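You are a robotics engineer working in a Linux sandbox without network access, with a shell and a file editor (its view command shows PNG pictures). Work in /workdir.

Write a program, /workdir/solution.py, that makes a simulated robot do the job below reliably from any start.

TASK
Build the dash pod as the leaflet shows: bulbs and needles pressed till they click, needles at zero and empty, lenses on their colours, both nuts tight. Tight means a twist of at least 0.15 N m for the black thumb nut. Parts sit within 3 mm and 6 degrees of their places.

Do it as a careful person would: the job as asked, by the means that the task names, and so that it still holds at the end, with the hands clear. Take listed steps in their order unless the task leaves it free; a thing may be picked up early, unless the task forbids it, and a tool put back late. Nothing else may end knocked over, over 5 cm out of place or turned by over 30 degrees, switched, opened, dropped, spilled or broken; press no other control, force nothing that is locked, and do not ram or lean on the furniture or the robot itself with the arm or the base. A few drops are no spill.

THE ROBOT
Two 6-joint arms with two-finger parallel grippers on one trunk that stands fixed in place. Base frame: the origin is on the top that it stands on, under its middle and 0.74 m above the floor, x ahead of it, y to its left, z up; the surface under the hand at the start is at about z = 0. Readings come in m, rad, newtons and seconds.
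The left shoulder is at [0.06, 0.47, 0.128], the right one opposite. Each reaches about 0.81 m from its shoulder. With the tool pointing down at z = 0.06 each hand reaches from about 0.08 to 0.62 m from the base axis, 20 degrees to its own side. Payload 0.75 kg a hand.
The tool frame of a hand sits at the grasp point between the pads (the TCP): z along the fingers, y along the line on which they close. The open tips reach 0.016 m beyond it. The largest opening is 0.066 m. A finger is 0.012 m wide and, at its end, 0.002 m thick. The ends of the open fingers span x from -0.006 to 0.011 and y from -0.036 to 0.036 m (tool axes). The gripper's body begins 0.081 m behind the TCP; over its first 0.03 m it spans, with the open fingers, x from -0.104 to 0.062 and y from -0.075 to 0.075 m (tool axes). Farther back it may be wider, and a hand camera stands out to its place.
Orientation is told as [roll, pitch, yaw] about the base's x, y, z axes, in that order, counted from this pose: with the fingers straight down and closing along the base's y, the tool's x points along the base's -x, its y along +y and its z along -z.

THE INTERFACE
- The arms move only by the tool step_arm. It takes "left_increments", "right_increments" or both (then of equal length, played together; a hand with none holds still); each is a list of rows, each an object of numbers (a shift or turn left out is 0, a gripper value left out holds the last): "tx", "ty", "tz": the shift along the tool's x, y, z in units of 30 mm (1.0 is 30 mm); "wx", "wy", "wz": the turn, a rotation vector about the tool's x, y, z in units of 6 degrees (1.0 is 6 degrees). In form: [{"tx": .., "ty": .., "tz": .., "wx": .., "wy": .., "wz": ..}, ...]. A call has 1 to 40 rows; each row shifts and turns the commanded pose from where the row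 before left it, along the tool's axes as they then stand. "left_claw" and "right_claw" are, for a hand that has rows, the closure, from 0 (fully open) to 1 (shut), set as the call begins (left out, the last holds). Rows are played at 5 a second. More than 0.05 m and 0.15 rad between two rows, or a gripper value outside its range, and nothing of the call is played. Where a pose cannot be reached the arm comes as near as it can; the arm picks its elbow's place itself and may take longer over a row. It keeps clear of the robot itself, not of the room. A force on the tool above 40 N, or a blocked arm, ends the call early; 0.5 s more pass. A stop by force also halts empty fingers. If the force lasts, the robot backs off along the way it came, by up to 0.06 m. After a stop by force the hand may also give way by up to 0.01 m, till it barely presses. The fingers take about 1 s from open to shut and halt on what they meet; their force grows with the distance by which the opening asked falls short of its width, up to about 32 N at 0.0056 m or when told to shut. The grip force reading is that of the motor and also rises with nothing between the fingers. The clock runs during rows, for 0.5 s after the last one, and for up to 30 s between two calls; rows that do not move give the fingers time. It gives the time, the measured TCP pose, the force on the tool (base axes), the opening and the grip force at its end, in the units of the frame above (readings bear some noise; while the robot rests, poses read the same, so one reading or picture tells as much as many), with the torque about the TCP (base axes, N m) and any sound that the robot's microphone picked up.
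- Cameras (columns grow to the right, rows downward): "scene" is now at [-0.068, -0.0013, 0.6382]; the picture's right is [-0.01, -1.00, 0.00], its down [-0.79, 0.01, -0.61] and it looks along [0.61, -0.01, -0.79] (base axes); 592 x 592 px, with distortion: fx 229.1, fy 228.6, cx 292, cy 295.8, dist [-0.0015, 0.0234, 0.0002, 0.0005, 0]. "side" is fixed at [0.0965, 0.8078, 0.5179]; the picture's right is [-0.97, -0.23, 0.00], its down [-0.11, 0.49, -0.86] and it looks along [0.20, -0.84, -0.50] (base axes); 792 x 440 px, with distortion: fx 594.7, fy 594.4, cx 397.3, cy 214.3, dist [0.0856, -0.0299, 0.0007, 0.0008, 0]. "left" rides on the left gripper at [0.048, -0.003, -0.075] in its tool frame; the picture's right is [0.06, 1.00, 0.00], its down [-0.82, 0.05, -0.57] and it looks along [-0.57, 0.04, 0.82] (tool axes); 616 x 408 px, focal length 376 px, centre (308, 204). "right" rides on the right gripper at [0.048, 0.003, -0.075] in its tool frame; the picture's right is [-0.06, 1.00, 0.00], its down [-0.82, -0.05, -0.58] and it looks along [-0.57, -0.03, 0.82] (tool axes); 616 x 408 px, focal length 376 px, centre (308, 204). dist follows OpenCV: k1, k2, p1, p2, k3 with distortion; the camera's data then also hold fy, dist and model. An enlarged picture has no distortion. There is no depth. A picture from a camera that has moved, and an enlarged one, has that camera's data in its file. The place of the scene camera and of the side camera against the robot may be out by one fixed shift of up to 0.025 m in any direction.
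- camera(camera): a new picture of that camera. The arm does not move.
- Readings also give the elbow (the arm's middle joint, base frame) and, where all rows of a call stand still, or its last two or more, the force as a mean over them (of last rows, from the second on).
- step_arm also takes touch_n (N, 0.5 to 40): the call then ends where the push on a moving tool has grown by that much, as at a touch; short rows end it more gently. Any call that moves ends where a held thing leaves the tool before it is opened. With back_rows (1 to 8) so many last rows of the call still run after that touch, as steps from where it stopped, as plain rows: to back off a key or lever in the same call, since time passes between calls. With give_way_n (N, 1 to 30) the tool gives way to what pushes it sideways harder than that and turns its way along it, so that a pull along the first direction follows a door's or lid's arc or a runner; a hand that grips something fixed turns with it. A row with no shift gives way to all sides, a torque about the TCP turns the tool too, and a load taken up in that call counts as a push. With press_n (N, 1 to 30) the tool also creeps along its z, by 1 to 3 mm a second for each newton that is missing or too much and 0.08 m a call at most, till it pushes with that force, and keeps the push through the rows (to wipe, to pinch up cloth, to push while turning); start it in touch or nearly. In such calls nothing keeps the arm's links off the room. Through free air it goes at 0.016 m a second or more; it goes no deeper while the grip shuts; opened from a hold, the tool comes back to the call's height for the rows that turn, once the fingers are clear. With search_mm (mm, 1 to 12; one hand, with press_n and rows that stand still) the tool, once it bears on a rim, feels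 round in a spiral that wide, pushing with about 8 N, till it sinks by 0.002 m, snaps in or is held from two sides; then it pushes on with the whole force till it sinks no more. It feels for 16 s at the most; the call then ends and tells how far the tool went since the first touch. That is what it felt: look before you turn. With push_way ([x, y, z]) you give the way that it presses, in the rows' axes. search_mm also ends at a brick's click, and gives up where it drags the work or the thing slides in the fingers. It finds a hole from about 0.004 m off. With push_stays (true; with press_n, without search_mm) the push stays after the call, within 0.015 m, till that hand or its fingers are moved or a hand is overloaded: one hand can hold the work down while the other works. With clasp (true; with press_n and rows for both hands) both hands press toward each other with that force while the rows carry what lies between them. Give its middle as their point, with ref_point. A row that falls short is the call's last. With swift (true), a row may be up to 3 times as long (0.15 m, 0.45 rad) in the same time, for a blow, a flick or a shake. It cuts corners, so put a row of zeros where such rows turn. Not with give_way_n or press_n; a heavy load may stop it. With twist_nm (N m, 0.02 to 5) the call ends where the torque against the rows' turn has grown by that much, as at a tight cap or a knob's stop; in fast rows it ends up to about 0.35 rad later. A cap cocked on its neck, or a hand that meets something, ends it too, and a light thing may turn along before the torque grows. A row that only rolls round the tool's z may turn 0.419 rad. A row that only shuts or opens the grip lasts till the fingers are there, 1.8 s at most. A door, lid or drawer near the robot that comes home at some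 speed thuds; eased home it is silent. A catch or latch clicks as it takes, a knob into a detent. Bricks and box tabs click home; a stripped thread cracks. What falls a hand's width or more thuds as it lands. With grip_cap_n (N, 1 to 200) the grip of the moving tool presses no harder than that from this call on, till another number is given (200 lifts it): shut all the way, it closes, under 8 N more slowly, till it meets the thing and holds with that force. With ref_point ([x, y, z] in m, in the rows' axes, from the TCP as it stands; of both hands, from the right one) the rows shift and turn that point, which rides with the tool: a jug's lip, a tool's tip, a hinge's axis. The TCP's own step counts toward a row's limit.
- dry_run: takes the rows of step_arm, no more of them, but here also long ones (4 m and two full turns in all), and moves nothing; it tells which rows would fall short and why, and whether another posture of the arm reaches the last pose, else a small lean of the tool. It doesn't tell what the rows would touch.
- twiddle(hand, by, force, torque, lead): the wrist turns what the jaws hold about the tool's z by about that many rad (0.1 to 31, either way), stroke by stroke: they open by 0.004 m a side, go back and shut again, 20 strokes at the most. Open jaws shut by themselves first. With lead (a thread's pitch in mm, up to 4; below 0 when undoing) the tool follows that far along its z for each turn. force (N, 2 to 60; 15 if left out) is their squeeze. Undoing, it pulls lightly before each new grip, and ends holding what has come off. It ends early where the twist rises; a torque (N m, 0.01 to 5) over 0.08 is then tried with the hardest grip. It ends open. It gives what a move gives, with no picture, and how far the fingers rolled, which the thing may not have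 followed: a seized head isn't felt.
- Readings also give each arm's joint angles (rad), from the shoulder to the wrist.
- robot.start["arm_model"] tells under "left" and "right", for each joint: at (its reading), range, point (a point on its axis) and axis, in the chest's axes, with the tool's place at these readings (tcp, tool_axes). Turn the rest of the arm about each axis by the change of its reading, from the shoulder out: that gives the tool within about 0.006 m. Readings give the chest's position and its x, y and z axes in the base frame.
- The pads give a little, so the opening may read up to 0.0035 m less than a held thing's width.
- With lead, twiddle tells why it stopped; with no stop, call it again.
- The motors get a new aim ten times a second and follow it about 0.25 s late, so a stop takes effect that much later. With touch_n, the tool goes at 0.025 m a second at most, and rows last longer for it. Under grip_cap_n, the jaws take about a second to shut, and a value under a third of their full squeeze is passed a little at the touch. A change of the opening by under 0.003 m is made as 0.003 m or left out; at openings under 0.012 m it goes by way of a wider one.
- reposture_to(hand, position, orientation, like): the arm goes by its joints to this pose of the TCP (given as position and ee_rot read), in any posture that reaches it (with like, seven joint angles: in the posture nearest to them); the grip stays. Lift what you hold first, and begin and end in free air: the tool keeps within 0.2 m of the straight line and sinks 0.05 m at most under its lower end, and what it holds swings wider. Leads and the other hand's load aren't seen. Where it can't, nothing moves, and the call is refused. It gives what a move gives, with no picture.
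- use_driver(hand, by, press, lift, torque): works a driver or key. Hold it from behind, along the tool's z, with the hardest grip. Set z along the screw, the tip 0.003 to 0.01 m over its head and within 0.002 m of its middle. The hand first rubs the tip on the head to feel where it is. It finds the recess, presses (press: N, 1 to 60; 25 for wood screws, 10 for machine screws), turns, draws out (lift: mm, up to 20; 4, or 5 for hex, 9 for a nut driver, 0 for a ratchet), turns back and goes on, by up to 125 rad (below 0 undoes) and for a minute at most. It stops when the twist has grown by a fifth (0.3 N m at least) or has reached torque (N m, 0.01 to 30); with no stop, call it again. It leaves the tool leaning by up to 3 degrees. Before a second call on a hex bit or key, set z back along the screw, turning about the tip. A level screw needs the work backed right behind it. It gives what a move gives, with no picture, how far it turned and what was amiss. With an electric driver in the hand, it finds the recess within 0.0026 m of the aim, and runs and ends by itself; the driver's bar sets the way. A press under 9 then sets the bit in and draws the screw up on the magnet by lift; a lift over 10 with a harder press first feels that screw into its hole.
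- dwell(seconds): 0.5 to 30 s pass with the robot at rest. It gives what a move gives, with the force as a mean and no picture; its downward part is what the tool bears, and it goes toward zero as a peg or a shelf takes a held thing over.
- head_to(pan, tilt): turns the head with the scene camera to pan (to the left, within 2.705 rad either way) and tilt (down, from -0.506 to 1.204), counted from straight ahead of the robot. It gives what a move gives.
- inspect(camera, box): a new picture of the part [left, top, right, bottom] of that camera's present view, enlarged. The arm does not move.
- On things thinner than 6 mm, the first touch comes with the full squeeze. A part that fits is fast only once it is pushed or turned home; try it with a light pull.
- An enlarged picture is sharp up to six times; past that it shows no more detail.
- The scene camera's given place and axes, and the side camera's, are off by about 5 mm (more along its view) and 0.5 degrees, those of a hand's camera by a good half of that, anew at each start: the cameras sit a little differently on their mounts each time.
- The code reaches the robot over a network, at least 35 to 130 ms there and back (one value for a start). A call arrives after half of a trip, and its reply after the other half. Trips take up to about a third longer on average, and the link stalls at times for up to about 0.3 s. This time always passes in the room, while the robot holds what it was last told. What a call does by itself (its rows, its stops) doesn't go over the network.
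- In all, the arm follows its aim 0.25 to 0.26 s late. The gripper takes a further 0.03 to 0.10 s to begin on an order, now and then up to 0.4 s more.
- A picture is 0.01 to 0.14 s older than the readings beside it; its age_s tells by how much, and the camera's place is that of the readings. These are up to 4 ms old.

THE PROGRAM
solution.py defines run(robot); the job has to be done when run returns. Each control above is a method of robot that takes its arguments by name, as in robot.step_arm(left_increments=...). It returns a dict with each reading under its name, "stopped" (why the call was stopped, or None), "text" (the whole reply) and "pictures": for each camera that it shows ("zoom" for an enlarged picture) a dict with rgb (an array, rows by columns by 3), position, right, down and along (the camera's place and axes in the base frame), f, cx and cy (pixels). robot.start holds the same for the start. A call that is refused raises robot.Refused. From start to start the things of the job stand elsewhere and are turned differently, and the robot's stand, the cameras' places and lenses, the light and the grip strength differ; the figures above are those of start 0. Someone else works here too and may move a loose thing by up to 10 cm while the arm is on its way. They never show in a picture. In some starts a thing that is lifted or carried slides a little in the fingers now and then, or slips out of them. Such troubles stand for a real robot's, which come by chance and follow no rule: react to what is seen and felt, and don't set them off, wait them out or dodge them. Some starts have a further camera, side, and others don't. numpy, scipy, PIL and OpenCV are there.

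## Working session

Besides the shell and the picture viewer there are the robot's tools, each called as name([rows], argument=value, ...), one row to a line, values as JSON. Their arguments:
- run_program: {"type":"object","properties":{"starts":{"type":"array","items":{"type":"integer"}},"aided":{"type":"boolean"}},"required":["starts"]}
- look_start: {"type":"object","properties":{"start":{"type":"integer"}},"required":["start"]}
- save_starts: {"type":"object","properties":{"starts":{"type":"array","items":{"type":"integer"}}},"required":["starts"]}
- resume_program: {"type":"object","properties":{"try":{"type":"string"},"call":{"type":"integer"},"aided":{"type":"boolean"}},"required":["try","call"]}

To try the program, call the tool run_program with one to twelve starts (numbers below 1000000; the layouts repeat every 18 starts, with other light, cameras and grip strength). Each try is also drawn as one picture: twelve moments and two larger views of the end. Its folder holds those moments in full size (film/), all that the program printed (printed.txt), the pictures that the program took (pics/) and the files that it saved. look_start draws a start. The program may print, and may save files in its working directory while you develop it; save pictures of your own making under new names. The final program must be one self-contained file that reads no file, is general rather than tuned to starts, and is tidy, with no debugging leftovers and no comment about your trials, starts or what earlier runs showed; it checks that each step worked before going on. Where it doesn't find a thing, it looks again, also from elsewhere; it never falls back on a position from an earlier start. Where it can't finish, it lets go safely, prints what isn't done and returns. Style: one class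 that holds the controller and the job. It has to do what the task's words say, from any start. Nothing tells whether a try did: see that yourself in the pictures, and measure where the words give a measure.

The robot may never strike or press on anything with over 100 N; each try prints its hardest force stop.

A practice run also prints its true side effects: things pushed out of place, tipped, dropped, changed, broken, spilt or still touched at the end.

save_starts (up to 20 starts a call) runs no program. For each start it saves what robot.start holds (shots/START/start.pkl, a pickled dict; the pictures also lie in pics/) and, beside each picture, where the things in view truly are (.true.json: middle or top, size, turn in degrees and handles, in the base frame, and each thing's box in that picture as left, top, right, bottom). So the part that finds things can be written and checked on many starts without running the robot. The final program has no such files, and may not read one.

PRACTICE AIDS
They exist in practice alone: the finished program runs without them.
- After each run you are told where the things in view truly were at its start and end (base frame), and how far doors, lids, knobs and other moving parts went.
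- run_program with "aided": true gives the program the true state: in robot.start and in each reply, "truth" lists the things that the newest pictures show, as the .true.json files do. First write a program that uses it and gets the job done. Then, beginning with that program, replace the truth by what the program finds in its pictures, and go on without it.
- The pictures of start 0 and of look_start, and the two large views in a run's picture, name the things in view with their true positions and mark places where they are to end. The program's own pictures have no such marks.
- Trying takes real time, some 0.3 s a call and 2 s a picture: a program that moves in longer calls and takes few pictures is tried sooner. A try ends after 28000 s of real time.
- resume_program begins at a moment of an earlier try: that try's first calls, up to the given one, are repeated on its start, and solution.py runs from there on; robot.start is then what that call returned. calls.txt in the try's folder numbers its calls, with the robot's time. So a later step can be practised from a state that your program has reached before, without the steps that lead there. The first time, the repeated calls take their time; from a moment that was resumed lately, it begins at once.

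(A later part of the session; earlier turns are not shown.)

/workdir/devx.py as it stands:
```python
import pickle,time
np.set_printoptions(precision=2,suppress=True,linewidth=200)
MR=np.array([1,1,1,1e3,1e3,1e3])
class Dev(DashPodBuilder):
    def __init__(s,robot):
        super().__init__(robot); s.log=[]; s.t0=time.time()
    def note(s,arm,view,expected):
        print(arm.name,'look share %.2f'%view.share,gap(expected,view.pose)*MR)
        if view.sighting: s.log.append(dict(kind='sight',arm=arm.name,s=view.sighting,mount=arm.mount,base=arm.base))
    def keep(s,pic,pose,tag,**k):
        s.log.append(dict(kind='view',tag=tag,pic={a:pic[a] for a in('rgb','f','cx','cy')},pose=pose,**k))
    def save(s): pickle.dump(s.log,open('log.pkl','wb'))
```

```bash
cd /workdir && ls && cat mk.sh && wc -l src/* devx.py exp.py && cat src/10_geom.py src/11_arm.py
```

```text
cal.py
devbase.py
devx.py
exp.py
fingfit.py
ftfit.py
grid.py
ident.py
kin.py
kinerr.py
kinerr2.py
kinerr3.py
lay.py
mk.sh
mont.py
pics
plot.py
podfit.py
podfit2.py
podfit3.py
runs
shots
solution.py
src
start0
t.py
t2.py
tmp
vt.py
cat src/*.py devx.py exp.py > solution.py
  116 src/10_geom.py
   61 src/11_arm.py
  100 src/20_bench.py
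  142 src/30_view.py
   67 src/35_room.py
  271 src/50_ctrl.py
   12 devx.py
   27 exp.py
  796 total
"""Builds the dash pod: five bulbs, four lenses, two gauges, two needles, the cover and two nuts.

Lengths are in mm. Poses are 4 x 4 matrices in the bench frame, whose origin lies on the table
under the middle of the board. Both arms and all cameras are tied to that frame by fitting the
edges of the board and the pod to their pictures.
"""
from types import SimpleNamespace as Record

import cv2
import numpy as np
from scipy.spatial.transform import Rotation

cv2.setNumThreads(1)


# ---------------------------------------------------------------- geometry

def shift(x=0.0, y=0.0, z=0.0):
    x, y, z = np.broadcast_arrays(x, y, z)
    pose = np.tile(np.eye(4), x.shape + (1, 1))
    pose[..., :3, 3] = np.stack([x, y, z], -1)
    return pose


def spin(axis, angle):
    """Turn about the axis 'x', 'y' or 'z' by an angle (or an array of angles) in radians."""
    i, j = {'x': (1, 2), 'y': (2, 0), 'z': (0, 1)}[axis]
    pose = np.tile(np.eye(4), np.shape(angle) + (1, 1))
    pose[..., i, i] = pose[..., j, j] = np.cos(angle)
    pose[..., j, i] = np.sin(angle)
    pose[..., i, j] = -np.sin(angle)
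    return pose


def frame(rotation, position):
    pose = np.eye(4)
    pose[:3, :3], pose[:3, 3] = rotation, position
    return pose


def inverse(pose):
    return np.linalg.inv(pose)


def carry(pose, points):
    """Points (n x 3) given in the frame of a pose, or of many poses, in the outer frame."""
    return points @ np.swapaxes(pose[..., :3, :3], -1, -2) + pose[..., None, :3, 3]


def nudge(pose, step):
    """Shifts a pose by step[:3] and turns it about its own origin by step[3:], in outer axes."""
    return frame(Rotation.from_rotvec(step[3:]).as_matrix() @ pose[:3, :3], pose[:3, 3] + step[:3])


def gap(start, end):
    """The step that nudges one pose into another."""
    turn = end[..., :3, :3] @ np.swapaxes(start[..., :3, :3], -1, -2)
    return np.concatenate([end[..., :3, 3] - start[..., :3, 3], Rotation.from_matrix(turn).as_rotvec()], -1)


def unit(vector):
    return vector / (np.linalg.norm(vector, axis=-1, keepdims=True) + 1e-12)


def wrap(angle):
    return (angle + np.pi) % (2 * np.pi) - np.pi


# ---------------------------------------------------------------- the arms

DOWN = np.diag([-1.0, 1.0, -1.0, 1.0])
UPPER_ARM, ELBOW_BEND = np.hypot(59.55, 300.0), np.arctan2(59.55, 300.0)
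FOREARM, HAND = 300.0, 199.7
JOINT_LOW = np.array([-3.05, -1.81, 0.45, -3.0, 0.25, -3.0])
JOINT_HIGH = np.array([3.05, 1.22, 3.05, 3.0, 2.15, 3.0])
PARK = np.array([-0.55, -0.7, 2.25, 0.0, 1.45, 0.0])


def links(side, q):
    """Frames of the six joints and the tool in the base frame; side is 1 (left) or -1 (right)."""
    q = np.moveaxis(q, -1, 0)
    waist = shift(60.0, 470.0 * side, 128.0) @ spin('z', -side * q[0])
    shoulder = waist @ spin('y', q[1])
    elbow = shoulder @ shift(59.55, 0.0, 300.0) @ spin('y', q[2])
    forearm = elbow @ shift(z=FOREARM) @ spin('z', -side * q[3])
    wrist = forearm @ spin('y', q[4])
    roll = wrist @ spin('z', -side * q[5])
    return waist, shoulder, elbow, forearm, wrist, roll, roll @ shift(z=HAND)


def forward(side, q):
    return links(side, q)[-1]


def backward(side, tool):
    """Joint angles for tool poses; NaN where out of reach."""
    x, y, z = np.moveaxis(tool[..., :3, 3] - HAND * tool[..., :3, 2] - (60.0, 470.0 * side, 128.0), -1, 0)
    heading, reach = np.arctan2(y, x), np.hypot(x, y)
    cosine = (reach ** 2 + z ** 2 - UPPER_ARM ** 2 - FOREARM ** 2) / (2 * UPPER_ARM * FOREARM)
    elbow = np.arccos(np.where(np.abs(cosine) < 1, cosine, np.nan))
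    lift = np.arctan2(reach, z) - np.arctan2(FOREARM * np.sin(elbow), UPPER_ARM + FOREARM * cosine)
    rest = np.swapaxes(spin('z', heading) @ spin('y', lift + elbow), -1, -2) @ tool
    return np.stack([-side * heading, lift - ELBOW_BEND, elbow + ELBOW_BEND,
                     -side * np.arctan2(rest[..., 1, 2], rest[..., 0, 2]),
                     np.arccos(np.clip(rest[..., 2, 2], -1, 1)),
                     -side * np.arctan2(rest[..., 2, 1], -rest[..., 2, 0])], -1)


def jacobian(side, q):
    """Tool step (mm, rad) for each radian of each joint."""
    *joints, tool = links(side, q)
    axes = [joint[..., :3, 1] if i in (1, 2, 4) else -side * joint[..., :3, 2] for i, joint in enumerate(joints)]
    return np.stack([np.concatenate([np.cross(axis, tool[..., :3, 3] - joint[..., :3, 3]), axis], -1)
                     for axis, joint in zip(axes, joints)], -1)


def gravity_torques(side, q):
    """Torque (N m) that the arm's weight puts on each joint."""
    *joints, tool = links(side, q)
    elbow, wrist = joints[2][..., :3, 3], joints[4][..., :3, 3]
    weights = [(8.0, elbow), (4.4, wrist), (7.4, tool[..., :3, 3] - 90 * tool[..., :3, 2])]
    torques = []
    for i, joint in enumerate(joints):
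        axis = joint[..., :3, 1] if i in (1, 2, 4) else -side * joint[..., :3, 2]
        lever = sum(weight * (place - joint[..., :3, 3]) for weight, place in weights[min(max(i - 1, 0), 2):])
        torques.append((axis[..., 1] * lever[..., 0] - axis[..., 0] * lever[..., 1]) / 1000)
    return np.stack(torques, -1)


# The errors of an arm: where the bench lies (6), joint offsets (6), sag of the joints (6), the
# pose of the hand on the wrist (6), and what is left over in the present posture (6).
ERROR_SPREAD = np.r_[25, 25, 2, 0.002, 0.002, 0.03, [0.04] * 6, 0, 0.002, 0.004, 0.005, 0.005, 0,
                     [1.0] * 3, [0.005] * 3, [0.2] * 3, [0.0008] * 3]


def true_pose(arm, q, errors=None):
    """Where the tool really is, in the bench frame, when the joints read q."""
    errors = arm.errors if errors is None else errors
    bent = q + errors[6:12] + errors[12:18] * gravity_torques(arm.side, q)
    return nudge(np.eye(4), errors[:6]) @ arm.base @ forward(arm.side, bent) @ hand_error(errors)


def hand_error(errors):
    return nudge(np.eye(4), errors[18:24] + errors[24:])


def joints_for(arm, tool):
    """What the joints have to read for the tool to be at these poses of the bench frame."""
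    base = nudge(np.eye(4), arm.errors[:6]) @ arm.base
    q = backward(arm.side, inverse(base) @ tool @ inverse(hand_error(arm.errors))) - arm.errors[6:12]
    return q - arm.errors[12:18] * gravity_torques(arm.side, q)


def in_range(q, margin=0.0):
    """Whether postures keep clear of the joints' ends and of the straight wrist."""
    return np.all((q > JOINT_LOW + margin) & (q < JOINT_HIGH - margin), -1)


# A joint stays behind its aim by a sag and by friction, both of which grow with its load.
STIFFNESS = np.array([43.0, 265.0, 227.0, 10.4, 37.0, 10.4])
LAG_GUESS = np.r_[[0.0] * 6, [-0.4] * 6, 0.0018, 0.005, 0.004, 0.0025, 0.0028, 0.0018, [0.3] * 6]
LAG_SPREAD = np.r_[0.0005, 0.003, 0.003, 0.001, 0.001, 0.001, [0.35] * 6,
                   0.0007, 0.003, 0.002, 0.001, 0.001, 0.001, [0.2] * 6]


def lag_terms(side, q, way):
    """The matrix that turns an arm's lag figures into each joint's lag when it moves that way."""
    load = gravity_torques(side, q) / STIFFNESS
    return np.hstack([np.eye(6), np.diag(load), np.diag(way), np.diag(way * np.abs(load))])


def kalman(mean, spread, terms, surprise, noise):
    gain = np.linalg.solve(terms @ spread @ terms.T + noise, terms @ spread).T
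    spread = spread - gain @ terms @ spread
    return mean + gain @ surprise, (spread + spread.T) / 2
```

```bash
cd /workdir && cat src/20_bench.py src/30_view.py src/35_room.py
```

```text
# ---------------------------------------------------------------- the bench

BOARD_TOP, POD_FLOOR, SOCKET_TOP, WALL_TOP, STUD_TOP = 12.0, 26.0, 34.0, 38.0, 76.0
SOCKETS = [(-27.0, 51.0), (-27.0, 17.0), (-27.0, -17.0), (-27.0, -51.0), (6.0, -17.0)]
STUDS = [(26.0, 96.0), (26.0, -96.0)]
RINGS = {'speedometer': (26.0, 26.0, 30.2, np.pi / 2), 'fuel gauge': (32.0, -50.0, 20.2, -np.pi / 2)}
RACK_HOLES = [(-100.0, 145.0 + 40 * i) for i in range(5)]
MAP_CORNER, MAP_SHAPE = np.array([-400.0, -650.0]), (800, 1300)


def ring(x, y, radius, count=24, start=0.0, end=2 * np.pi):
    angle = np.linspace(start, end, count + 1)
    return np.c_[x + radius * np.cos(angle), y + radius * np.sin(angle)]


def box(x0, x1, y0, y1):
    return np.array([(x0, y0), (x1, y0), (x1, y1), (x0, y1), (x0, y0)], float)


def pod_outline(inset=0.0):
    """The rounded trapezium of the pod's wall."""
    corners = [(-25.7, -57.8, -180, -100.7), (47.8, -71.7, -100.7, 0), (47.8, 71.7, 0, 100.7), (-25.7, 57.8, 100.7, 180)]
    line = np.vstack([ring(x, y, 18.3 - inset, 6, *np.radians([start, end])) for x, y, start, end in corners])
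    return np.vstack([line, line[:1]])


def edge_points(line, z, contrast, spacing):
    """Rows of place, tangent and contrast (1: lighter on the left, -1: darker, 0: either) along a line."""
    line = np.c_[line, np.full(len(line), z)] if line.shape[1] == 2 else line
    rows = []
    for a, b in zip(line, line[1:]):
        count = max(1, int(np.linalg.norm(b - a) / spacing))
        rows += [np.r_[a + (b - a) * (i + 0.5) / count, unit(b - a), contrast] for i in range(count)]
    return np.array(rows)


def circle_points(x, y, z, radius, contrast, count, start=0.0, end=2 * np.pi):
    angle = start + (end - start) * (np.arange(count) + 0.5) / count
    cos, sin, one = np.cos(angle), np.sin(angle), np.ones(count)
    return np.c_[x + radius * cos, y + radius * sin, z * one, -sin, cos, 0 * one, contrast * one]


def bench_edges():
    edges = [edge_points(box(-139.3, 139.3, -349.3, 349.3), BOARD_TOP, 1, 10),
             edge_points(box(-58.6, 77.7, -112.5, 112.5), 19.8, 0, 7),
             edge_points(box(-112.45, -87.5, 132.5, 317.4), 19.8, 1, 8),
             edge_points(box(-131.1, -112.9, -60.25, 60.25), 12.2, 1, 6),
             edge_points(pod_outline(), WALL_TOP, 1, 5), edge_points(pod_outline(3.5), WALL_TOP, -1, 5)]
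    for x, y in SOCKETS:
        edges += [circle_points(x, y, 33.25, 7.5, 0, 16), circle_points(x, y, 32.75, 4.37, -1, 12)]
    edges += [circle_points(x, y, 26.25, 12.37, 0, 24) for x, y in SOCKETS[:4]]
    for x, y, radius, notch in RINGS.values():
        edges += [circle_points(x, y, 33.0, radius + wall, contrast, int(1.4 * radius), notch + 0.25, notch + 6.03)
                  for wall, contrast in ((0.0, -1), (3.33, 1))]
    edges += [circle_points(x, y, 38.1, 9.56, 1, 16) for x, y in STUDS]
    edges += [circle_points(x, y, 20.3, 4.2, 1, 10) for x in (-47.95, 68.1) for y in (-103.0, 103.0)]
    edges += [circle_points(x, y, 19.8, 4.4, -1, 10) for x, y in RACK_HOLES]
    return np.vstack(edges)


def paint(heights, outline, top):
    """Sets a height map (one cell to the mm) to a height within an outline."""
    cv2.fillPoly(heights, [np.round((outline - MAP_CORNER)[:, ::-1] * 16).astype(np.int32)], float(top), shift=4)


def height_at(heights, points):
    cell = np.clip(np.rint(points[..., :2] - MAP_CORNER).astype(np.int32), 0, np.array(MAP_SHAPE) - 1)
    return heights[cell[..., 0], cell[..., 1]]


def bench_heights():
    heights = np.zeros(MAP_SHAPE, np.float32)
    shapes = [(box(-139, 139, -349, 349), BOARD_TOP), (box(-112, -88, 133, 317), 19.8), (box(-70, 88, -30, 30), 19.8),
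              (box(-16, 35, -123, 123), 19.8), (box(-58, 77, -112, 112), 19.8),
              (pod_outline(0.4), WALL_TOP), (pod_outline(3.6), POD_FLOOR)]
    for x, y, radius, _ in RINGS.values():
        shapes += [(ring(x, y, radius + 2.9, 48), 33.0), (ring(x, y, radius, 48), POD_FLOOR)]
    for x, y in SOCKETS:
        shapes += [(ring(x, y, 7.0), 33.25), (ring(x, y, 4.6), POD_FLOOR)]
    for x, y in STUDS:
        shapes += [(ring(x, y, 9.0), WALL_TOP), (ring(x, y, 4.0), STUD_TOP)]
    for outline, top in shapes:
        paint(heights, outline, top)
    return heights


def surroundings(base):
    """The height map of the bench with the leaflet behind it and the robot's mast and feet."""
    heights = BENCH_HEIGHTS.copy()
    for x in range(152, 320, 4):
        paint(heights, box(x, 399, -330, 330), min(1.9 * (x - 148), 300))
    for x, y, radius, top in ((0, 0, 52, 25), (0, 0, 34, 700), (60, 470, 108, 22), (60, 470, 70, 200),
                              (60, -470, 108, 22), (60, -470, 70, 200)):
        paint(heights, ring(*carry(base, np.array([[x, y, 0.0]]))[0, :2], radius), top)
    return heights


BENCH_EDGES, BENCH_HEIGHTS = bench_edges(), bench_heights()


# ---------------------------------------------------------------- pictures

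# Corners of a finger in the tool frame, y counted from its pad outward.
FINGER = np.array([(8.4, -0.1, 15.9), (-1.7, -0.1, 15.9), (8.4, 1.55, 15.9), (-1.7, 1.55, 15.9),
                   (16.2, 4.0, -25), (-16.1, 4.0, -25), (16.2, 20.5, -25), (-16.1, 20.5, -25),
                   (28.0, 6.0, -45), (-25.0, 6.0, -45), (28.0, 26.0, -45), (-25.0, 26.0, -45),
                   (28.0, 6.0, -62), (-28.0, 6.0, -62), (28.0, 26.0, -62), (-28.0, 26.0, -62)])


def on_fingers(points, width):
    """Points given from a pad outward, on each of the two fingers."""
    return [(points + (0, width / 2, 0)) * (1, way, 1) for way in (1, -1)]


def finger_edges(width):
    """The edges by which the dark fingers stand out in the picture of their own hand's camera."""
    near, far, outer = FINGER[:3]
    lines = np.array([(outer + 0.55 * (FINGER[6] - outer), outer + 0.03 * (FINGER[6] - outer)),
                      (near + 0.1 * (far - near), near + 0.9 * (far - near)),
                      (far + 0.03 * (FINGER[5] - far), far + 0.7 * (FINGER[5] - far))])
    return np.vstack([edge_points(line, None, contrast, 0.7)
                      for finger, contrast in zip(on_fingers(lines, width), (-1, 1)) for line in finger])


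def given_pose(picture):
    axes = np.array([picture['right'], picture['down'], picture['along']]).T
    return frame(Rotation.from_matrix(axes).as_matrix(), np.array(picture['position']) * 1000)


def make_view(picture, pose):
    image = cv2.GaussianBlur(np.asarray(picture['rgb'], np.float32), (0, 0), 0.7)
    return Record(image=image, pose=pose, f=picture['f'], centre=np.array([picture['cx'], picture['cy']]) - 0.5,
                  covered=np.zeros(image.shape[:2], np.uint8))


def project(view, points):
    local = (points - view.pose[:3, 3]) @ view.pose[:3, :3]
    return view.centre + view.f * local[..., :2] / np.maximum(local[..., 2:], 1.0)


def cover_up(view, points, margin):
    """Marks the part of a view that is hidden by the solid with these corners."""
    hull = cv2.convexHull(np.clip(project(view, points), -9000, 9000).astype(np.int32))
    cv2.fillConvexPoly(view.covered, hull, 1)
    cv2.polylines(view.covered, [hull], True, 1, max(1, int(2 * margin)))


def sample(image, pixels):
    flat = pixels.reshape(-1, 2).astype(np.float32)
    padded = np.vstack([flat, np.zeros((-len(flat) % 256, 2), np.float32)]).reshape(-1, 256, 2)
    values = cv2.remap(image, padded, None, cv2.INTER_LINEAR, borderMode=cv2.BORDER_REPLICATE)
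    return values.reshape(-1, *image.shape[2:])[:len(flat)].reshape(pixels.shape[:-1] + image.shape[2:])


def in_picture(view, points):
    pixels, size = project(view, points), np.array(view.covered.shape[::-1])
    cell = np.clip(pixels, 0, size - 1).astype(np.int32)
    return np.all((pixels > 4) & (pixels < size - 5), -1) & (view.covered[cell[..., 1], cell[..., 0]] == 0)


def unhidden(view, points, heights):
    """Whether nothing on the height map stands between points and the camera."""
    rise = np.r_[np.arange(1.5, 20, 0.8), np.arange(20, 76, 2.0)]
    ray = view.pose[:3, 3] - points
    share = np.minimum(rise / np.maximum(ray[:, 2:], 1.0), 1.0)
    track = points[:, None] + ray[:, None] * share[..., None]
    return np.all(height_at(heights, track) < track[..., 2], 1)


def find_edges(view, edges, reach):
    """For points of a model: the nearby edge in the picture, its normal, and how clear it is."""
    pixels = project(view, edges[:, :3])
    along = unit(project(view, edges[:, :3] + 0.1 * edges[:, 3:6]) - pixels)
    normal = np.c_[along[:, 1], -along[:, 0]]
    steps = np.arange(-reach - 1.5, reach + 1.6, 0.5)
    track = pixels[:, None] + normal[:, None] * steps[:, None]
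    profile = sum(sample(view.image, track + k * along[:, None]) for k in (-1, 0, 1)) / 3
    slope = profile[:, 2:] - profile[:, :-2]
    strength = np.sqrt((slope ** 2).mean(2)) * (edges[:, 6:] * slope.sum(2) >= 0)
    before, here, after, steps = strength[:, :-2], strength[:, 1:-1], strength[:, 2:], steps[2:-2]
    score = ((here >= before) & (here > after)) * np.minimum(here, 12 + reach ** 2 / 8) * np.exp(-0.5 * (steps / (0.8 * reach)) ** 2)
    best = np.arange(len(edges)), score.argmax(1)
    peak = np.clip(0.5 * (before[best] - after[best]) / (before[best] - 2 * here[best] + after[best] - 1e-6), -1, 1)
    found = pixels + normal * (steps[best[1]] + 0.5 * peak)[:, None]
    return found, normal, np.clip((here[best] - 2.5) / 8, 0, 1) * (score[best] > 0)


def pixel_terms(view, points, normal, pivot):
    """How far points go along their normals in the picture when they are nudged about a pivot."""
    local = (points - view.pose[:3, 3]) @ view.pose[:3, :3]
    slope = np.c_[normal, -(normal * local[:, :2]).sum(1) / local[:, 2]] * view.f / local[:, 2:] @ view.pose[:3, :3].T
    return np.c_[slope, np.cross(points - pivot, slope)]


def fit_camera(view, edges, heights, spread, reaches):
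    """Moves a view's camera till known edges lie on the picture's.

    Returns the share of the edges that were met and the information that they give on its pose.
    """
    guess, prior = view.pose, np.linalg.inv(spread)
    for reach in reaches:
        shown = edges[in_picture(view, edges[:, :3])]
        shown = shown if heights is None else shown[unhidden(view, shown[:, :3], heights)]
        if len(shown) < 20:
            view.pose = guess
            return 0.0, None
        found, normal, clear = find_edges(view, shown, reach)
        for _ in range(3):
            miss = ((found - project(view, shown[:, :3])) * normal).sum(1)
            weight = clear / (1 + (miss / (0.25 * reach)) ** 2) ** 2
            terms = -pixel_terms(view, shown[:, :3], normal, view.pose[:3, 3])
            information = terms.T @ (terms * weight[:, None])
            pull = terms.T @ (weight * miss) + prior @ gap(view.pose, guess)
            view.pose = nudge(view.pose, np.linalg.solve(information + prior, pull))
    return float((clear * (np.abs(miss) < 0.4 * reach)).mean()), information


def search_bench(view, reach, turn):
    """The shift and turn of the bench, from where a view expects it, that fits the picture best."""
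    cell, span = 2.0, int(reach / 2.0)
    edges = BENCH_EDGES[(BENCH_EDGES[:, 6] != 0) & (np.abs(BENCH_EDGES[:, 1]) < 140)]
    x, y = np.meshgrid(*[np.arange(-span - 110, span + 111) * cell] * 2, indexing='ij')
    plane = np.stack([x, y, np.full(x.shape, WALL_TOP)], -1)
    blurred = cv2.GaussianBlur(view.image.mean(2), (0, 0), 0.4 * cell * view.f / np.linalg.norm(view.pose[:3, 3]))
    slopes = np.array(np.gradient(sample(blurred, project(view, plane))))
    slopes = (slopes / (np.linalg.norm(slopes, axis=0) + 5) * in_picture(view, plane)).astype(np.float32)
    windows = np.lib.stride_tricks.sliding_window_view(slopes, (2 * span + 1,) * 2, axis=(1, 2))
    eye, best = view.pose[:3, 3], (-np.inf, None)
    for angle in np.arange(-turn, turn + 1e-6, 0.025):
        for scale in (0.94, 0.97, 1.0, 1.03, 1.06):
            points = carry(spin('z', angle), edges[:, :3])
            points = eye + (points - eye) * (eye[2] - WALL_TOP) / (eye[2] - points[:, 2:])
            cells = np.clip(np.rint(points[:, :2] * scale / cell).astype(int) + 110, 0, 220)
            normals = (carry(spin('z', angle + np.pi / 2), edges[:, 3:6]) * edges[:, 6:]).astype(np.float32)
            score = sum(normal[0] * windows[0, i, j] + normal[1] * windows[1, i, j]
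                        for normal, (i, j) in zip(normals, cells))
            if score.max() > best[0]:
                place = np.r_[(np.array(np.unravel_index(score.argmax(), score.shape)) - span) * cell, WALL_TOP]
                best = score.max(), shift(*eye + (place - eye) / scale) @ shift(z=-WALL_TOP) @ spin('z', angle)
    return best[1]


# ---------------------------------------------------------------- room for the hand

MARGINS = (1, 2, 3, 5, 8, 12)


def box_skin(low, high, spacing):
    """Points over the surface of a box."""
    axes = [np.linspace(a, b, int(np.ceil((b - a) / spacing)) + 1) for a, b in zip(low, high)]
    grid = np.stack(np.meshgrid(*axes), -1).reshape(-1, 3)
    return grid[np.any((grid == low) | (grid == high), 1)]


def finger_skin(levels, spacing):
    """Points round a finger at these distances along it."""
    corners, rings = FINGER.reshape(-1, 4, 3)[::-1], []
    for z in levels:
        x1, y0, x0, y1 = [np.interp(z, corners[:, 0, 2], corners[:, i, j]) for i, j in ((0, 0), (0, 1), (3, 0), (3, 1))]
        skin = box_skin((x0, y0, z), (x1, y1, z), spacing)
        rings.append(skin[np.any((skin[:, :2] == (x0, y0)) | (skin[:, :2] == (x1, y1)), 1)])
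    return np.vstack(rings)


FINGER_END = finger_skin([15.9, 13, 10, 6, 2, -3, -8, -14, -20, -27], 5.0)
FINGER_ROOT = finger_skin([-36, -46, -62, -80], 18.0)
HAND_BODY = np.vstack([box_skin((-34, -75, -112), (34, 75, -81), 20), box_skin((34, -14, -95), (62, 14, -70), 28),
                       box_skin((-104, -26, -140), (-34, 26, -92), 20), box_skin((-34, -30, -235), (34, 30, -112), 34)])


def widen(heights):
    """The height map with everything on it grown sideways by each of the margins."""
    kernels = [np.ones((3, 3), np.uint8), cv2.getStructuringElement(cv2.MORPH_CROSS, (3, 3))]
    grown = {}
    for margin in range(1, MARGINS[-1] + 1):
        heights = cv2.dilate(heights, kernels[margin % 2])
        if margin in MARGINS:
            grown[margin] = heights
    return grown


def headroom(heights, tools, points):
    """How high the lowest of these points of a tool stays over a height map."""
    points = carry(tools.astype(np.float32), points.astype(np.float32))
    return (points[..., 2] - height_at(heights, points)).min(-1)


def bulk(width):
    return np.vstack([HAND_BODY, *on_fingers(FINGER_ROOT, width)])


def room(grown, tools, width):
    """The margin (mm) that a hand keeps from all things at each of these poses; 0 where it has none."""
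    margins = np.zeros(len(tools))
    fingers = np.vstack(on_fingers(FINGER_END, width))
    alive = np.flatnonzero(headroom(grown[1], tools, fingers) > 0.5)
    alive = alive[headroom(grown[8], tools[alive], bulk(width)) > 4]
    for margin in MARGINS[:-1]:
        alive = alive[headroom(grown[margin], tools[alive], fingers) > 0.5]
        margins[alive] = margin
    return margins


def aloft(grown, tools, width, load=np.zeros((0, 3))):
    """How high a hand and its load stay over everything near them."""
    points = np.vstack([bulk(width), *on_fingers(FINGER_END[::3], width), load])
    return headroom(grown[12], tools, points)
```

```bash
cd /workdir && cat src/50_ctrl.py devx.py exp.py; cat mont.py grid.py
```

```text
# ---------------------------------------------------------------- the controller

class Trouble(Exception):
    """A step went wrong in a way that calls for a fresh look and another try."""


class DashPodBuilder:
    def __init__(self, robot):
        self.robot = robot
        self.arms = [Record(name=name, side=side, base=shift(-330.0), mount=None, held=None, aim=None, aim_q=None,
                            errors=np.zeros(30), doubt=np.diag(ERROR_SPREAD ** 2), seen_at=None,
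                            lag=LAG_GUESS.copy(), lag_doubt=np.diag(LAG_SPREAD ** 2))
                     for name, side in (('left', 1), ('right', -1))]
        self.ground = self.heights = BENCH_HEIGHTS
        self.grown = widen(self.heights)
        self.scene = None
        self.take_in(robot.start)
        for arm in self.arms:
            arm.aim, arm.aim_q = arm.reading, arm.q
            arm.mount = inverse(arm.reading) @ given_pose(robot.start['pictures'][arm.name])

    # ------------------------------------------------------------ moving

    def take_in(self, reply):
        """Keeps the readings of a reply."""
        self.reply = reply
        for arm in self.arms:
            turn = Rotation.from_euler('xyz', reply[arm.name + '_ee_rot']).as_matrix()
            arm.reading = frame(turn, np.array(reply[arm.name + '_position']) * 1000) @ DOWN
            q = np.delete(reply[arm.name + '_joint angles'], 2)
            scale = np.array([10, 10, 10, 1000, 1000, 1000])
            terms, miss = jacobian(arm.side, q) * scale[:, None], gap(forward(arm.side, q), arm.reading) * scale
            arm.q = q + np.linalg.solve(terms.T @ terms + 1e6 * np.eye(6), terms.T @ miss)
            arm.width = reply[arm.name + '_width'] * 1000
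            arm.force = np.array(reply.get(arm.name + '_mean force') or reply[arm.name + '_ft_force'])

    @staticmethod
    def tool(arm):
        return true_pose(arm, arm.q)

    def play(self, arm, aims, **options):
        """Gives the joints these aims, one for each row."""
        for first in range(0, len(aims), 40):
            rows = []
            for q in aims[first:first + 40]:
                step = gap(np.eye(4), inverse(arm.aim) @ forward(arm.side, q))
                step = np.r_[step[:3].round(1), step[3:].round(3)] * (q is not arm.aim_q)
                arm.aim, arm.aim_q = arm.aim @ nudge(np.eye(4), step), q
                values = np.r_[step[:3] / 30, step[3:] / np.radians(6)]
                rows.append(dict(zip(('tx', 'ty', 'tz', 'wx', 'wy', 'wz'), values.tolist())))
            self.take_in(self.robot.step_arm(**{arm.name + '_increments': rows}, **options))
            if self.reply['stopped'] or any('out of reach' in key for key in self.reply):
                arm.aim, arm.aim_q = arm.reading, arm.q
                raise Trouble('the %s arm was stopped: %s' % (arm.name, self.reply['stopped'] or 'out of reach'))

    def follow(self, arm, path, rest=1):
        """Leads the joints through postures, each joint with its aim ahead by what it lags."""
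        way, last, aims = np.zeros(6), arm.q, []
        for q in path:
            before, way = way, np.where(np.abs(q - last) > 0.0002, np.sign(q - last), way)
            lag = lag_terms(arm.side, q, way) @ arm.lag
            if not aims:
                aims.append(last + lag)
            aims.append(q + lag)
            moved, last = q - last, q
        start = arm.q
        self.play(arm, aims + aims[-1:] * rest)
        self.learn_lag(arm, start, way, (np.abs(moved) > 0.0004) & ((arm.q - start) * way > 0.002))

    def learn_lag(self, arm, start, way, sliding):
        """Brings the lag figures up to date from the joints that slid till the end of a move."""
        if sliding.any():
            drift = 0.002 ** 2 * min(1.0, np.abs(arm.q - start).max() / 0.3 + 0.05)
            arm.lag_doubt[[1, 2], [1, 2]] += drift
            terms = lag_terms(arm.side, arm.q, way)[sliding]
            scatter = jacobian(arm.side, arm.q) / np.array([0.6, 0.6, 0.6, 0.004, 0.004, 0.004])[:, None]
            noise = np.linalg.inv(scatter.T @ scatter + np.eye(6) / 0.01 ** 2) + np.eye(6) * 0.0008 ** 2
            surprise = (arm.aim_q - arm.q)[sliding] - terms @ arm.lag
            arm.lag, arm.lag_doubt = kalman(arm.lag, arm.lag_doubt, terms, surprise, noise[np.ix_(sliding, sliding)])

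    def glide(self, arm, goal, pace=12.0):
        """Takes the tool along a straight line, by up to `pace` mm in a row."""
        start = self.tool(arm)
        step = gap(start, goal)
        count = int(max(np.linalg.norm(step[:3]), 250 * np.linalg.norm(step[3:])) / pace) + 1
        shares = np.arange(1, count + 1) / count
        path = joints_for(arm, np.array([nudge(start, step * share) for share in shares]))
        if not in_range(path, -0.05).all():
            raise Trouble('the %s arm cannot go straight to its goal' % arm.name)
        self.follow(arm, path)

    def settle(self, arm, goal, tolerance, point=(0, 0, 0), tries=8):
        """Corrects the tool till a point that rides on it is within a tolerance of its goal."""
        for _ in range(tries):
            tool = self.tool(arm)
            miss = gap(tool @ shift(*point), goal @ shift(*point))
            if np.linalg.norm(miss[:3] * (1, 1, 0.5)) < tolerance and np.linalg.norm(miss[3:]) < 0.012 + tolerance / 100:
                return
            self.follow(arm, [joints_for(arm, goal)])

    def route(self, arm, start, goal):
        """Postures from one to another on an arc that is high enough to clear everything."""
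        load = carry(arm.held.grip, arm.held.kind.skin) if arm.held else np.zeros((0, 3))
        time = np.linspace(0, 1, 161)
        share = np.clip((time - 0.12) / 0.76, 0, 1)
        for lift in (0.0, 0.06, 0.12, 0.2, 0.32, 0.5):
            path = start + (goal - start) * (share ** 2 * (3 - 2 * share))[:, None]
            path[:, 1] -= lift * np.sqrt(np.abs(np.sin(np.pi * time)))
            tools = true_pose(arm, path)
            step = np.abs(gap(tools[:-1], tools[1:]))
            pace = np.maximum(np.linalg.norm(step[:, :3], axis=1) / 36, np.linalg.norm(step[:, 3:], axis=1) / 0.12)
            rows = np.r_[0, np.cumsum(np.maximum(pace, np.abs(np.diff(path, axis=0)).max(1) / 0.14))]
            checks = np.unique(np.searchsorted(rows, np.r_[np.arange(0, rows[-1], 0.3), rows[-1]]))
            height = aloft(self.grown, tools[checks], arm.width, load)
            ends = np.minimum(height[0] + 8 * rows[checks], height[-1] + 8 * (rows[-1] - rows[checks]))
            if np.all(height >= np.minimum(ends - 2, 18)) and in_range(path, -0.05).all():
                count = int(np.ceil(rows[-1])) + 2
                ease = np.cumsum(np.r_[0.5, np.ones(count - 2), 0.5]) / (count - 1) * rows[-1]
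                return np.stack([np.interp(ease, rows, joint) for joint in path.T], -1)
        return None

    def travel(self, arm, goal):
        """Takes an arm through free air to a posture; the other arm gets out of its way first."""
        for other in self.arms:
            if other is not arm and not self.parked(other):
                self.park(other)
        self.swing(arm, goal)

    def swing(self, arm, goal):
        path = self.route(arm, arm.q, goal)
        if path is None:
            raise Trouble('the %s arm has no free way' % arm.name)
        self.follow(arm, path, rest=2)

    @staticmethod
    def parked(arm):
        return np.abs(arm.q - PARK)[:3].max() < 0.15

    def park(self, arm):
        if not self.parked(arm):
            self.swing(arm, PARK)

    def jaws(self, arm, width, rows=None, **options):
        rows = rows or 2 + int(abs(width - arm.width) / 14)
        self.play(arm, [arm.aim_q] * rows, **{arm.name + '_claw': float(np.clip(1 - width / 66, 0, 1))}, **options)

    # ------------------------------------------------------------ looking

    def snap(self, camera, box=None):
        if box is None:
            return self.robot.camera(camera=camera)['pictures'][camera]
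        return self.robot.inspect(camera=camera, box=[float(edge) for edge in box])['pictures']['zoom']

    def hand_view(self, arm, picture, q):
        tool = true_pose(arm, q)
        view = make_view(picture, tool @ arm.mount)
        for finger in on_fingers(FINGER, arm.width):
            cover_up(view, carry(tool, finger), view.f / 100)
        return view

    def camera_terms(self, arm, q):
        """How the pose of a hand's camera changes with each error of its arm."""
        camera, small = true_pose(arm, q) @ arm.mount, 1e-3 * ERROR_SPREAD + 1e-9
        moved = np.array([true_pose(arm, q, arm.errors + change) @ arm.mount for change in np.diag(small)])
        return camera, gap(camera, moved).T / small

    def forget_posture(self, arm, q):
        """What was left over in the last posture holds the less, the farther the arm has gone."""
        keep = 0.0 if arm.seen_at is None else np.exp(-np.linalg.norm(q - arm.seen_at) / 0.6)
        fade = np.r_[np.ones(24), np.full(6, keep)]
        arm.errors = arm.errors * fade
        arm.doubt = arm.doubt * np.outer(fade, fade) + np.diag(ERROR_SPREAD ** 2 * (1 - fade ** 2))
        arm.seen_at = q

    def learn_errors(self, arm, q, camera, information):
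        self.forget_posture(arm, q)
        expected, terms = self.camera_terms(arm, q)
        noise = np.linalg.inv(information + np.diag([1e-4] * 3 + [10.0] * 3)) + np.diag([0.05] * 3 + [2e-4] * 3) ** 2
        arm.errors, arm.doubt = kalman(arm.errors, arm.doubt, terms, gap(expected, camera), noise)

    def locate(self, arm, picture, q):
        """Corrects the model of an arm by the edges of the bench in a picture from its hand."""
        self.forget_posture(arm, q)
        view = self.hand_view(arm, picture, q)
        expected, terms = self.camera_terms(arm, q)
        doubt = np.sqrt(np.diag(terms @ arm.doubt @ terms.T))
        prior, reaches = np.diag(np.r_[1 + 2 * doubt[:3], 0.004 + 2 * doubt[3:]]) ** 2, (7, 5, 3, 2, 2)
        if doubt[:3].max() > 1.5:
            found = search_bench(view, min(90, 20 + 4 * doubt[:3].max()), min(0.15, 3 * doubt[5]))
            view.pose, reaches = inverse(found) @ expected, (9, 7, 5, 4, 3, 2, 2)
            prior = prior + np.diag([15] * 3 + [0.05] * 3) ** 2
        view.share, information = fit_camera(view, BENCH_EDGES, self.heights, prior, reaches)
        view.sighting = (q, view.pose, information) if view.share > 0.4 else None
        self.note(arm, view, expected)
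        if view.sighting:
            self.learn_errors(arm, *view.sighting)
        view.pose = true_pose(arm, q) @ arm.mount
        return view

    def note(self, *a): pass

    def look(self, arm):
        return self.locate(arm, self.snap(arm.name), arm.q)

    def lookouts(self, arm, target, distance, count=3000):
        """Postures, and their tool poses, from which a hand's camera faces a point."""
        dice = np.random.default_rng(0).uniform(size=(3, count))
        cameras = (shift(*target) @ spin('z', 2 * np.pi * dice[0]) @ spin('x', np.pi - (2 * dice[1] - 0.75) * 0.85)
                   @ shift(z=-distance * (1 + 0.25 * dice[2])))
        tools = cameras @ inverse(arm.mount)
        q = joints_for(arm, tools)
        good = in_range(q, 0.15) & (np.abs(q[:, 3]) < 2.2) & (tools[:, 2, 2] < -0.6)
        return q[good], tools[good]

    def calibrate(self, arm):
        """Learns where a hand's camera sits, and the errors of its arm, from views of the pod."""
        self.jaws(arm, 66)
        q, tools = self.lookouts(arm, (0, 0, POD_FLOOR), 210)
        q = q[aloft(self.grown, tools, 66) > 55]
        chosen = [q[np.abs(q[:, 3:] - (0, 1.3, 1.0)).sum(1).argmin()]]
        for _ in range(6):
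            apart = np.linalg.norm((q[:, None] - np.array(chosen)) * (3, 2, 2, 1.5, 1.5, 0.7), axis=2)
            chosen.append(q[apart.min(1).argmax()])
        shots = []
        for goal in sorted(chosen, key=lambda posture: posture[5]):
            self.travel(arm, goal)
            self.play(arm, [arm.aim_q] * 2)
            shots.append((self.snap(arm.name), arm.q))
        view = make_view(dict(shots[0][0], rgb=np.mean([picture['rgb'] for picture, _ in shots], 0)), arm.mount)
        prior = np.diag([6, 6, 6, 0.004, 0.004, 0.004]) ** 2
        share, _ = fit_camera(view, finger_edges(arm.width), None, prior, (36, 24, 16, 10, 6, 3, 2, 2))
        arm.mount = view.pose
        sightings = [self.locate(arm, *shot).sighting for shot in shots]
        sightings = [sighting or self.locate(arm, *shot).sighting for sighting, shot in zip(sightings, shots)]
        sightings = [sighting for sighting in sightings if sighting]
        if share < 0.5 or len(sightings) < 4:
            raise Trouble('the %s hand could not be calibrated' % arm.name)
        arm.doubt = np.diag(ERROR_SPREAD ** 2)
        for sighting in sightings:
            self.learn_errors(arm, *sighting)

    def scene_view(self, low, high):
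        """An enlarged picture from the head of the part of the bench between two corners."""
        corners = np.array([(x, y, z) for x in (low[0], high[0]) for y in (low[1], high[1]) for z in (0, 50)])
        pixels = project(self.scene, corners)
        middle, half = (pixels.min(0) + pixels.max(0)) / 2, np.ptp(pixels, axis=0).max() / 2
        limit = np.array(self.scene.covered.shape[::-1])
        middle = np.clip(middle, half, limit - half)
        return make_view(self.snap('scene', np.r_[middle - half, middle + half]), self.scene.pose)

    def find_bench(self):
        """Finds the bench with the head's camera and makes it the frame of everything."""
        picture = self.snap('scene')
        given = given_pose(picture)
        self.scene = make_view(picture, shift(x=-320.0) @ given)
        view = self.scene_view((-200, -260), (200, 260))
        self.scene.pose = inverse(search_bench(view, 170, 0.2)) @ view.pose
        for half, spread in ((360, 20.0), (150, 8.0)):
            view = self.scene_view((-140, -half), (140, half))
            prior = np.diag([spread] * 3 + [spread / 1000] * 3) ** 2
            share, _ = fit_camera(view, BENCH_EDGES, self.heights, prior, (9, 7, 5, 3, 2, 2))
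            self.scene.pose = view.pose
        if share < 0.3:
            raise Trouble('the pod is not to be seen')
        base = self.scene.pose @ inverse(given)
        middle = inverse(base)[:3, 3]
        for arm in self.arms:
            arm.base = spin('z', np.arctan2(base[1, 0], base[0, 0])) @ shift(-middle[0], -middle[1])
        self.ground = surroundings(self.arms[0].base)
        self.heights, self.grown = self.ground, widen(self.ground)

import pickle,time
np.set_printoptions(precision=2,suppress=True,linewidth=200)
MR=np.array([1,1,1,1e3,1e3,1e3])
class Dev(DashPodBuilder):
    def __init__(s,robot):
        super().__init__(robot); s.log=[]; s.t0=time.time()
    def note(s,arm,view,expected):
        print(arm.name,'look share %.2f'%view.share,gap(expected,view.pose)*MR)
        if view.sighting: s.log.append(dict(kind='sight',arm=arm.name,s=view.sighting,mount=arm.mount,base=arm.base))
    def keep(s,pic,pose,tag,**k):
        s.log.append(dict(kind='view',tag=tag,pic={a:pic[a] for a in('rgb','f','cx','cy')},pose=pose,**k))
    def save(s): pickle.dump(s.log,open('log.pkl','wb'))
ORG={0:(350,-10),7:(350,-10),13:(350,-60),4:(350,40),10:(350,-10),3:(350,90)}
def run(robot):
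    d=Dev(robot); st=int(__import__('os').getcwd().split('start')[-1])
    for a in d.arms: d.park(a)
    d.find_bench(); tr=robot.camera(camera='scene')['truth']; tr=tr['things'] if isinstance(tr,dict) else tr
    H=d.ground.copy()
    for t in tr:
        t['c']=np.array(t['centre'])*1e3-np.r_[ORG[st%18],0]; paint(H,ring(*t['c'][:2],max(t['size'][:2])*500),t['foot_top_z'][1]*1e3)
    d.grown=widen(H); d.heights=H
    try:
      for a in d.arms:
        d.calibrate(a); print('t',d.reply['time'],time.time()-d.t0); seen=set()
        for t in tr+[dict(name='stud',c=np.array([26,96*a.side,55]),size=[.04]*3,tilt=0),dict(name='sock',c=np.array([-27,51*a.side,34]),size=[.03]*3,tilt=0)]:
            if t['c'][1]*a.side<0 or (t['name'],t['tilt']) in seen or t['name'][:4] in('blue','gree','oran'): continue
            seen.add((t['name'],t['tilt'])); size=max(t['size'])*1e3; dist=max(135,size*1.1)
            q,T=d.lookouts(a,t['c'],dist); ok=aloft(d.grown,T,66)>12; q,T=q[ok],T[ok]
            if not len(q): print('no view',t['name']); continue
            al=(T@a.mount)[:,:3,2]; ch=[al[:,2].argmin(),al[:,2].argmax()]
            ch.append((al[:,2]*1.5-al[:,:2]@al[ch[1],:2]).argmax())
            for i in ch:
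                try: d.travel(a,q[i])
                except Trouble as e: print(e); continue
                d.play(a,[a.aim_q]*2); pic=d.snap(a.name); v=d.locate(a,pic,a.q); u=project(v,t['c'])+.5; h=min(200,max(34,.8*size*v.f/dist))
                u=np.clip(u,[h*1.5,h],[616-h*1.5,408-h])
                d.keep(d.snap(a.name,np.r_[u-(h*1.5,h),u+(h*1.5,h)]),v.pose,t['name'],truth=t,full=pic['rgb'])
        d.park(a)
    finally: d.save()
import sys,cv2,numpy as np
def mont(files,out,cols=2,scale=1.0,label=True):
    ims=[cv2.imread(f) if isinstance(f,str) else f for f in files]
    ims=[cv2.resize(i,None,fx=scale,fy=scale,interpolation=cv2.INTER_AREA if scale<1 else cv2.INTER_CUBIC) for i in ims]
    h=max(i.shape[0] for i in ims); w=max(i.shape[1] for i in ims)
    rows=(len(ims)+cols-1)//cols
    M=np.zeros((rows*h,cols*w,3),np.uint8)
    for k,i in enumerate(ims):
        if label and isinstance(files[k],str): cv2.putText(i,files[k].split('/')[-1][:-4],(3,14),0,0.45,(0,255,255),1)
        M[k//cols*h:k//cols*h+i.shape[0],k%cols*w:k%cols*w+i.shape[1]]=i
    cv2.imwrite(out,M)
if __name__=='__main__':
    mont(sys.argv[4:],sys.argv[1],int(sys.argv[2]),float(sys.argv[3]))
import cv2,numpy as np
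def crop(rgb,x0,y0,w,h,sc,gamma=1.0,step=10):
    im=(255*(rgb[y0:y0+h,x0:x0+w,::-1]/255.)**gamma).astype(np.uint8)
    im=cv2.resize(im,None,fx=sc,fy=sc,interpolation=cv2.INTER_CUBIC)
    for x in range((x0//step+1)*step,x0+w,step):
        X=int((x-x0+.5)*sc); cv2.putText(im,str(x),(X-10,10),0,.33,(0,0,255))
        for y in range((y0//step+1)*step,y0+h,step): cv2.circle(im,(X,int((y-y0+.5)*sc)),1,(0,0,255),-1)
    for y in range((y0//step+1)*step,y0+h,step): cv2.putText(im,str(y),(0,int((y-y0+.5)*sc)+4),0,.33,(0,0,255))
    return im
```

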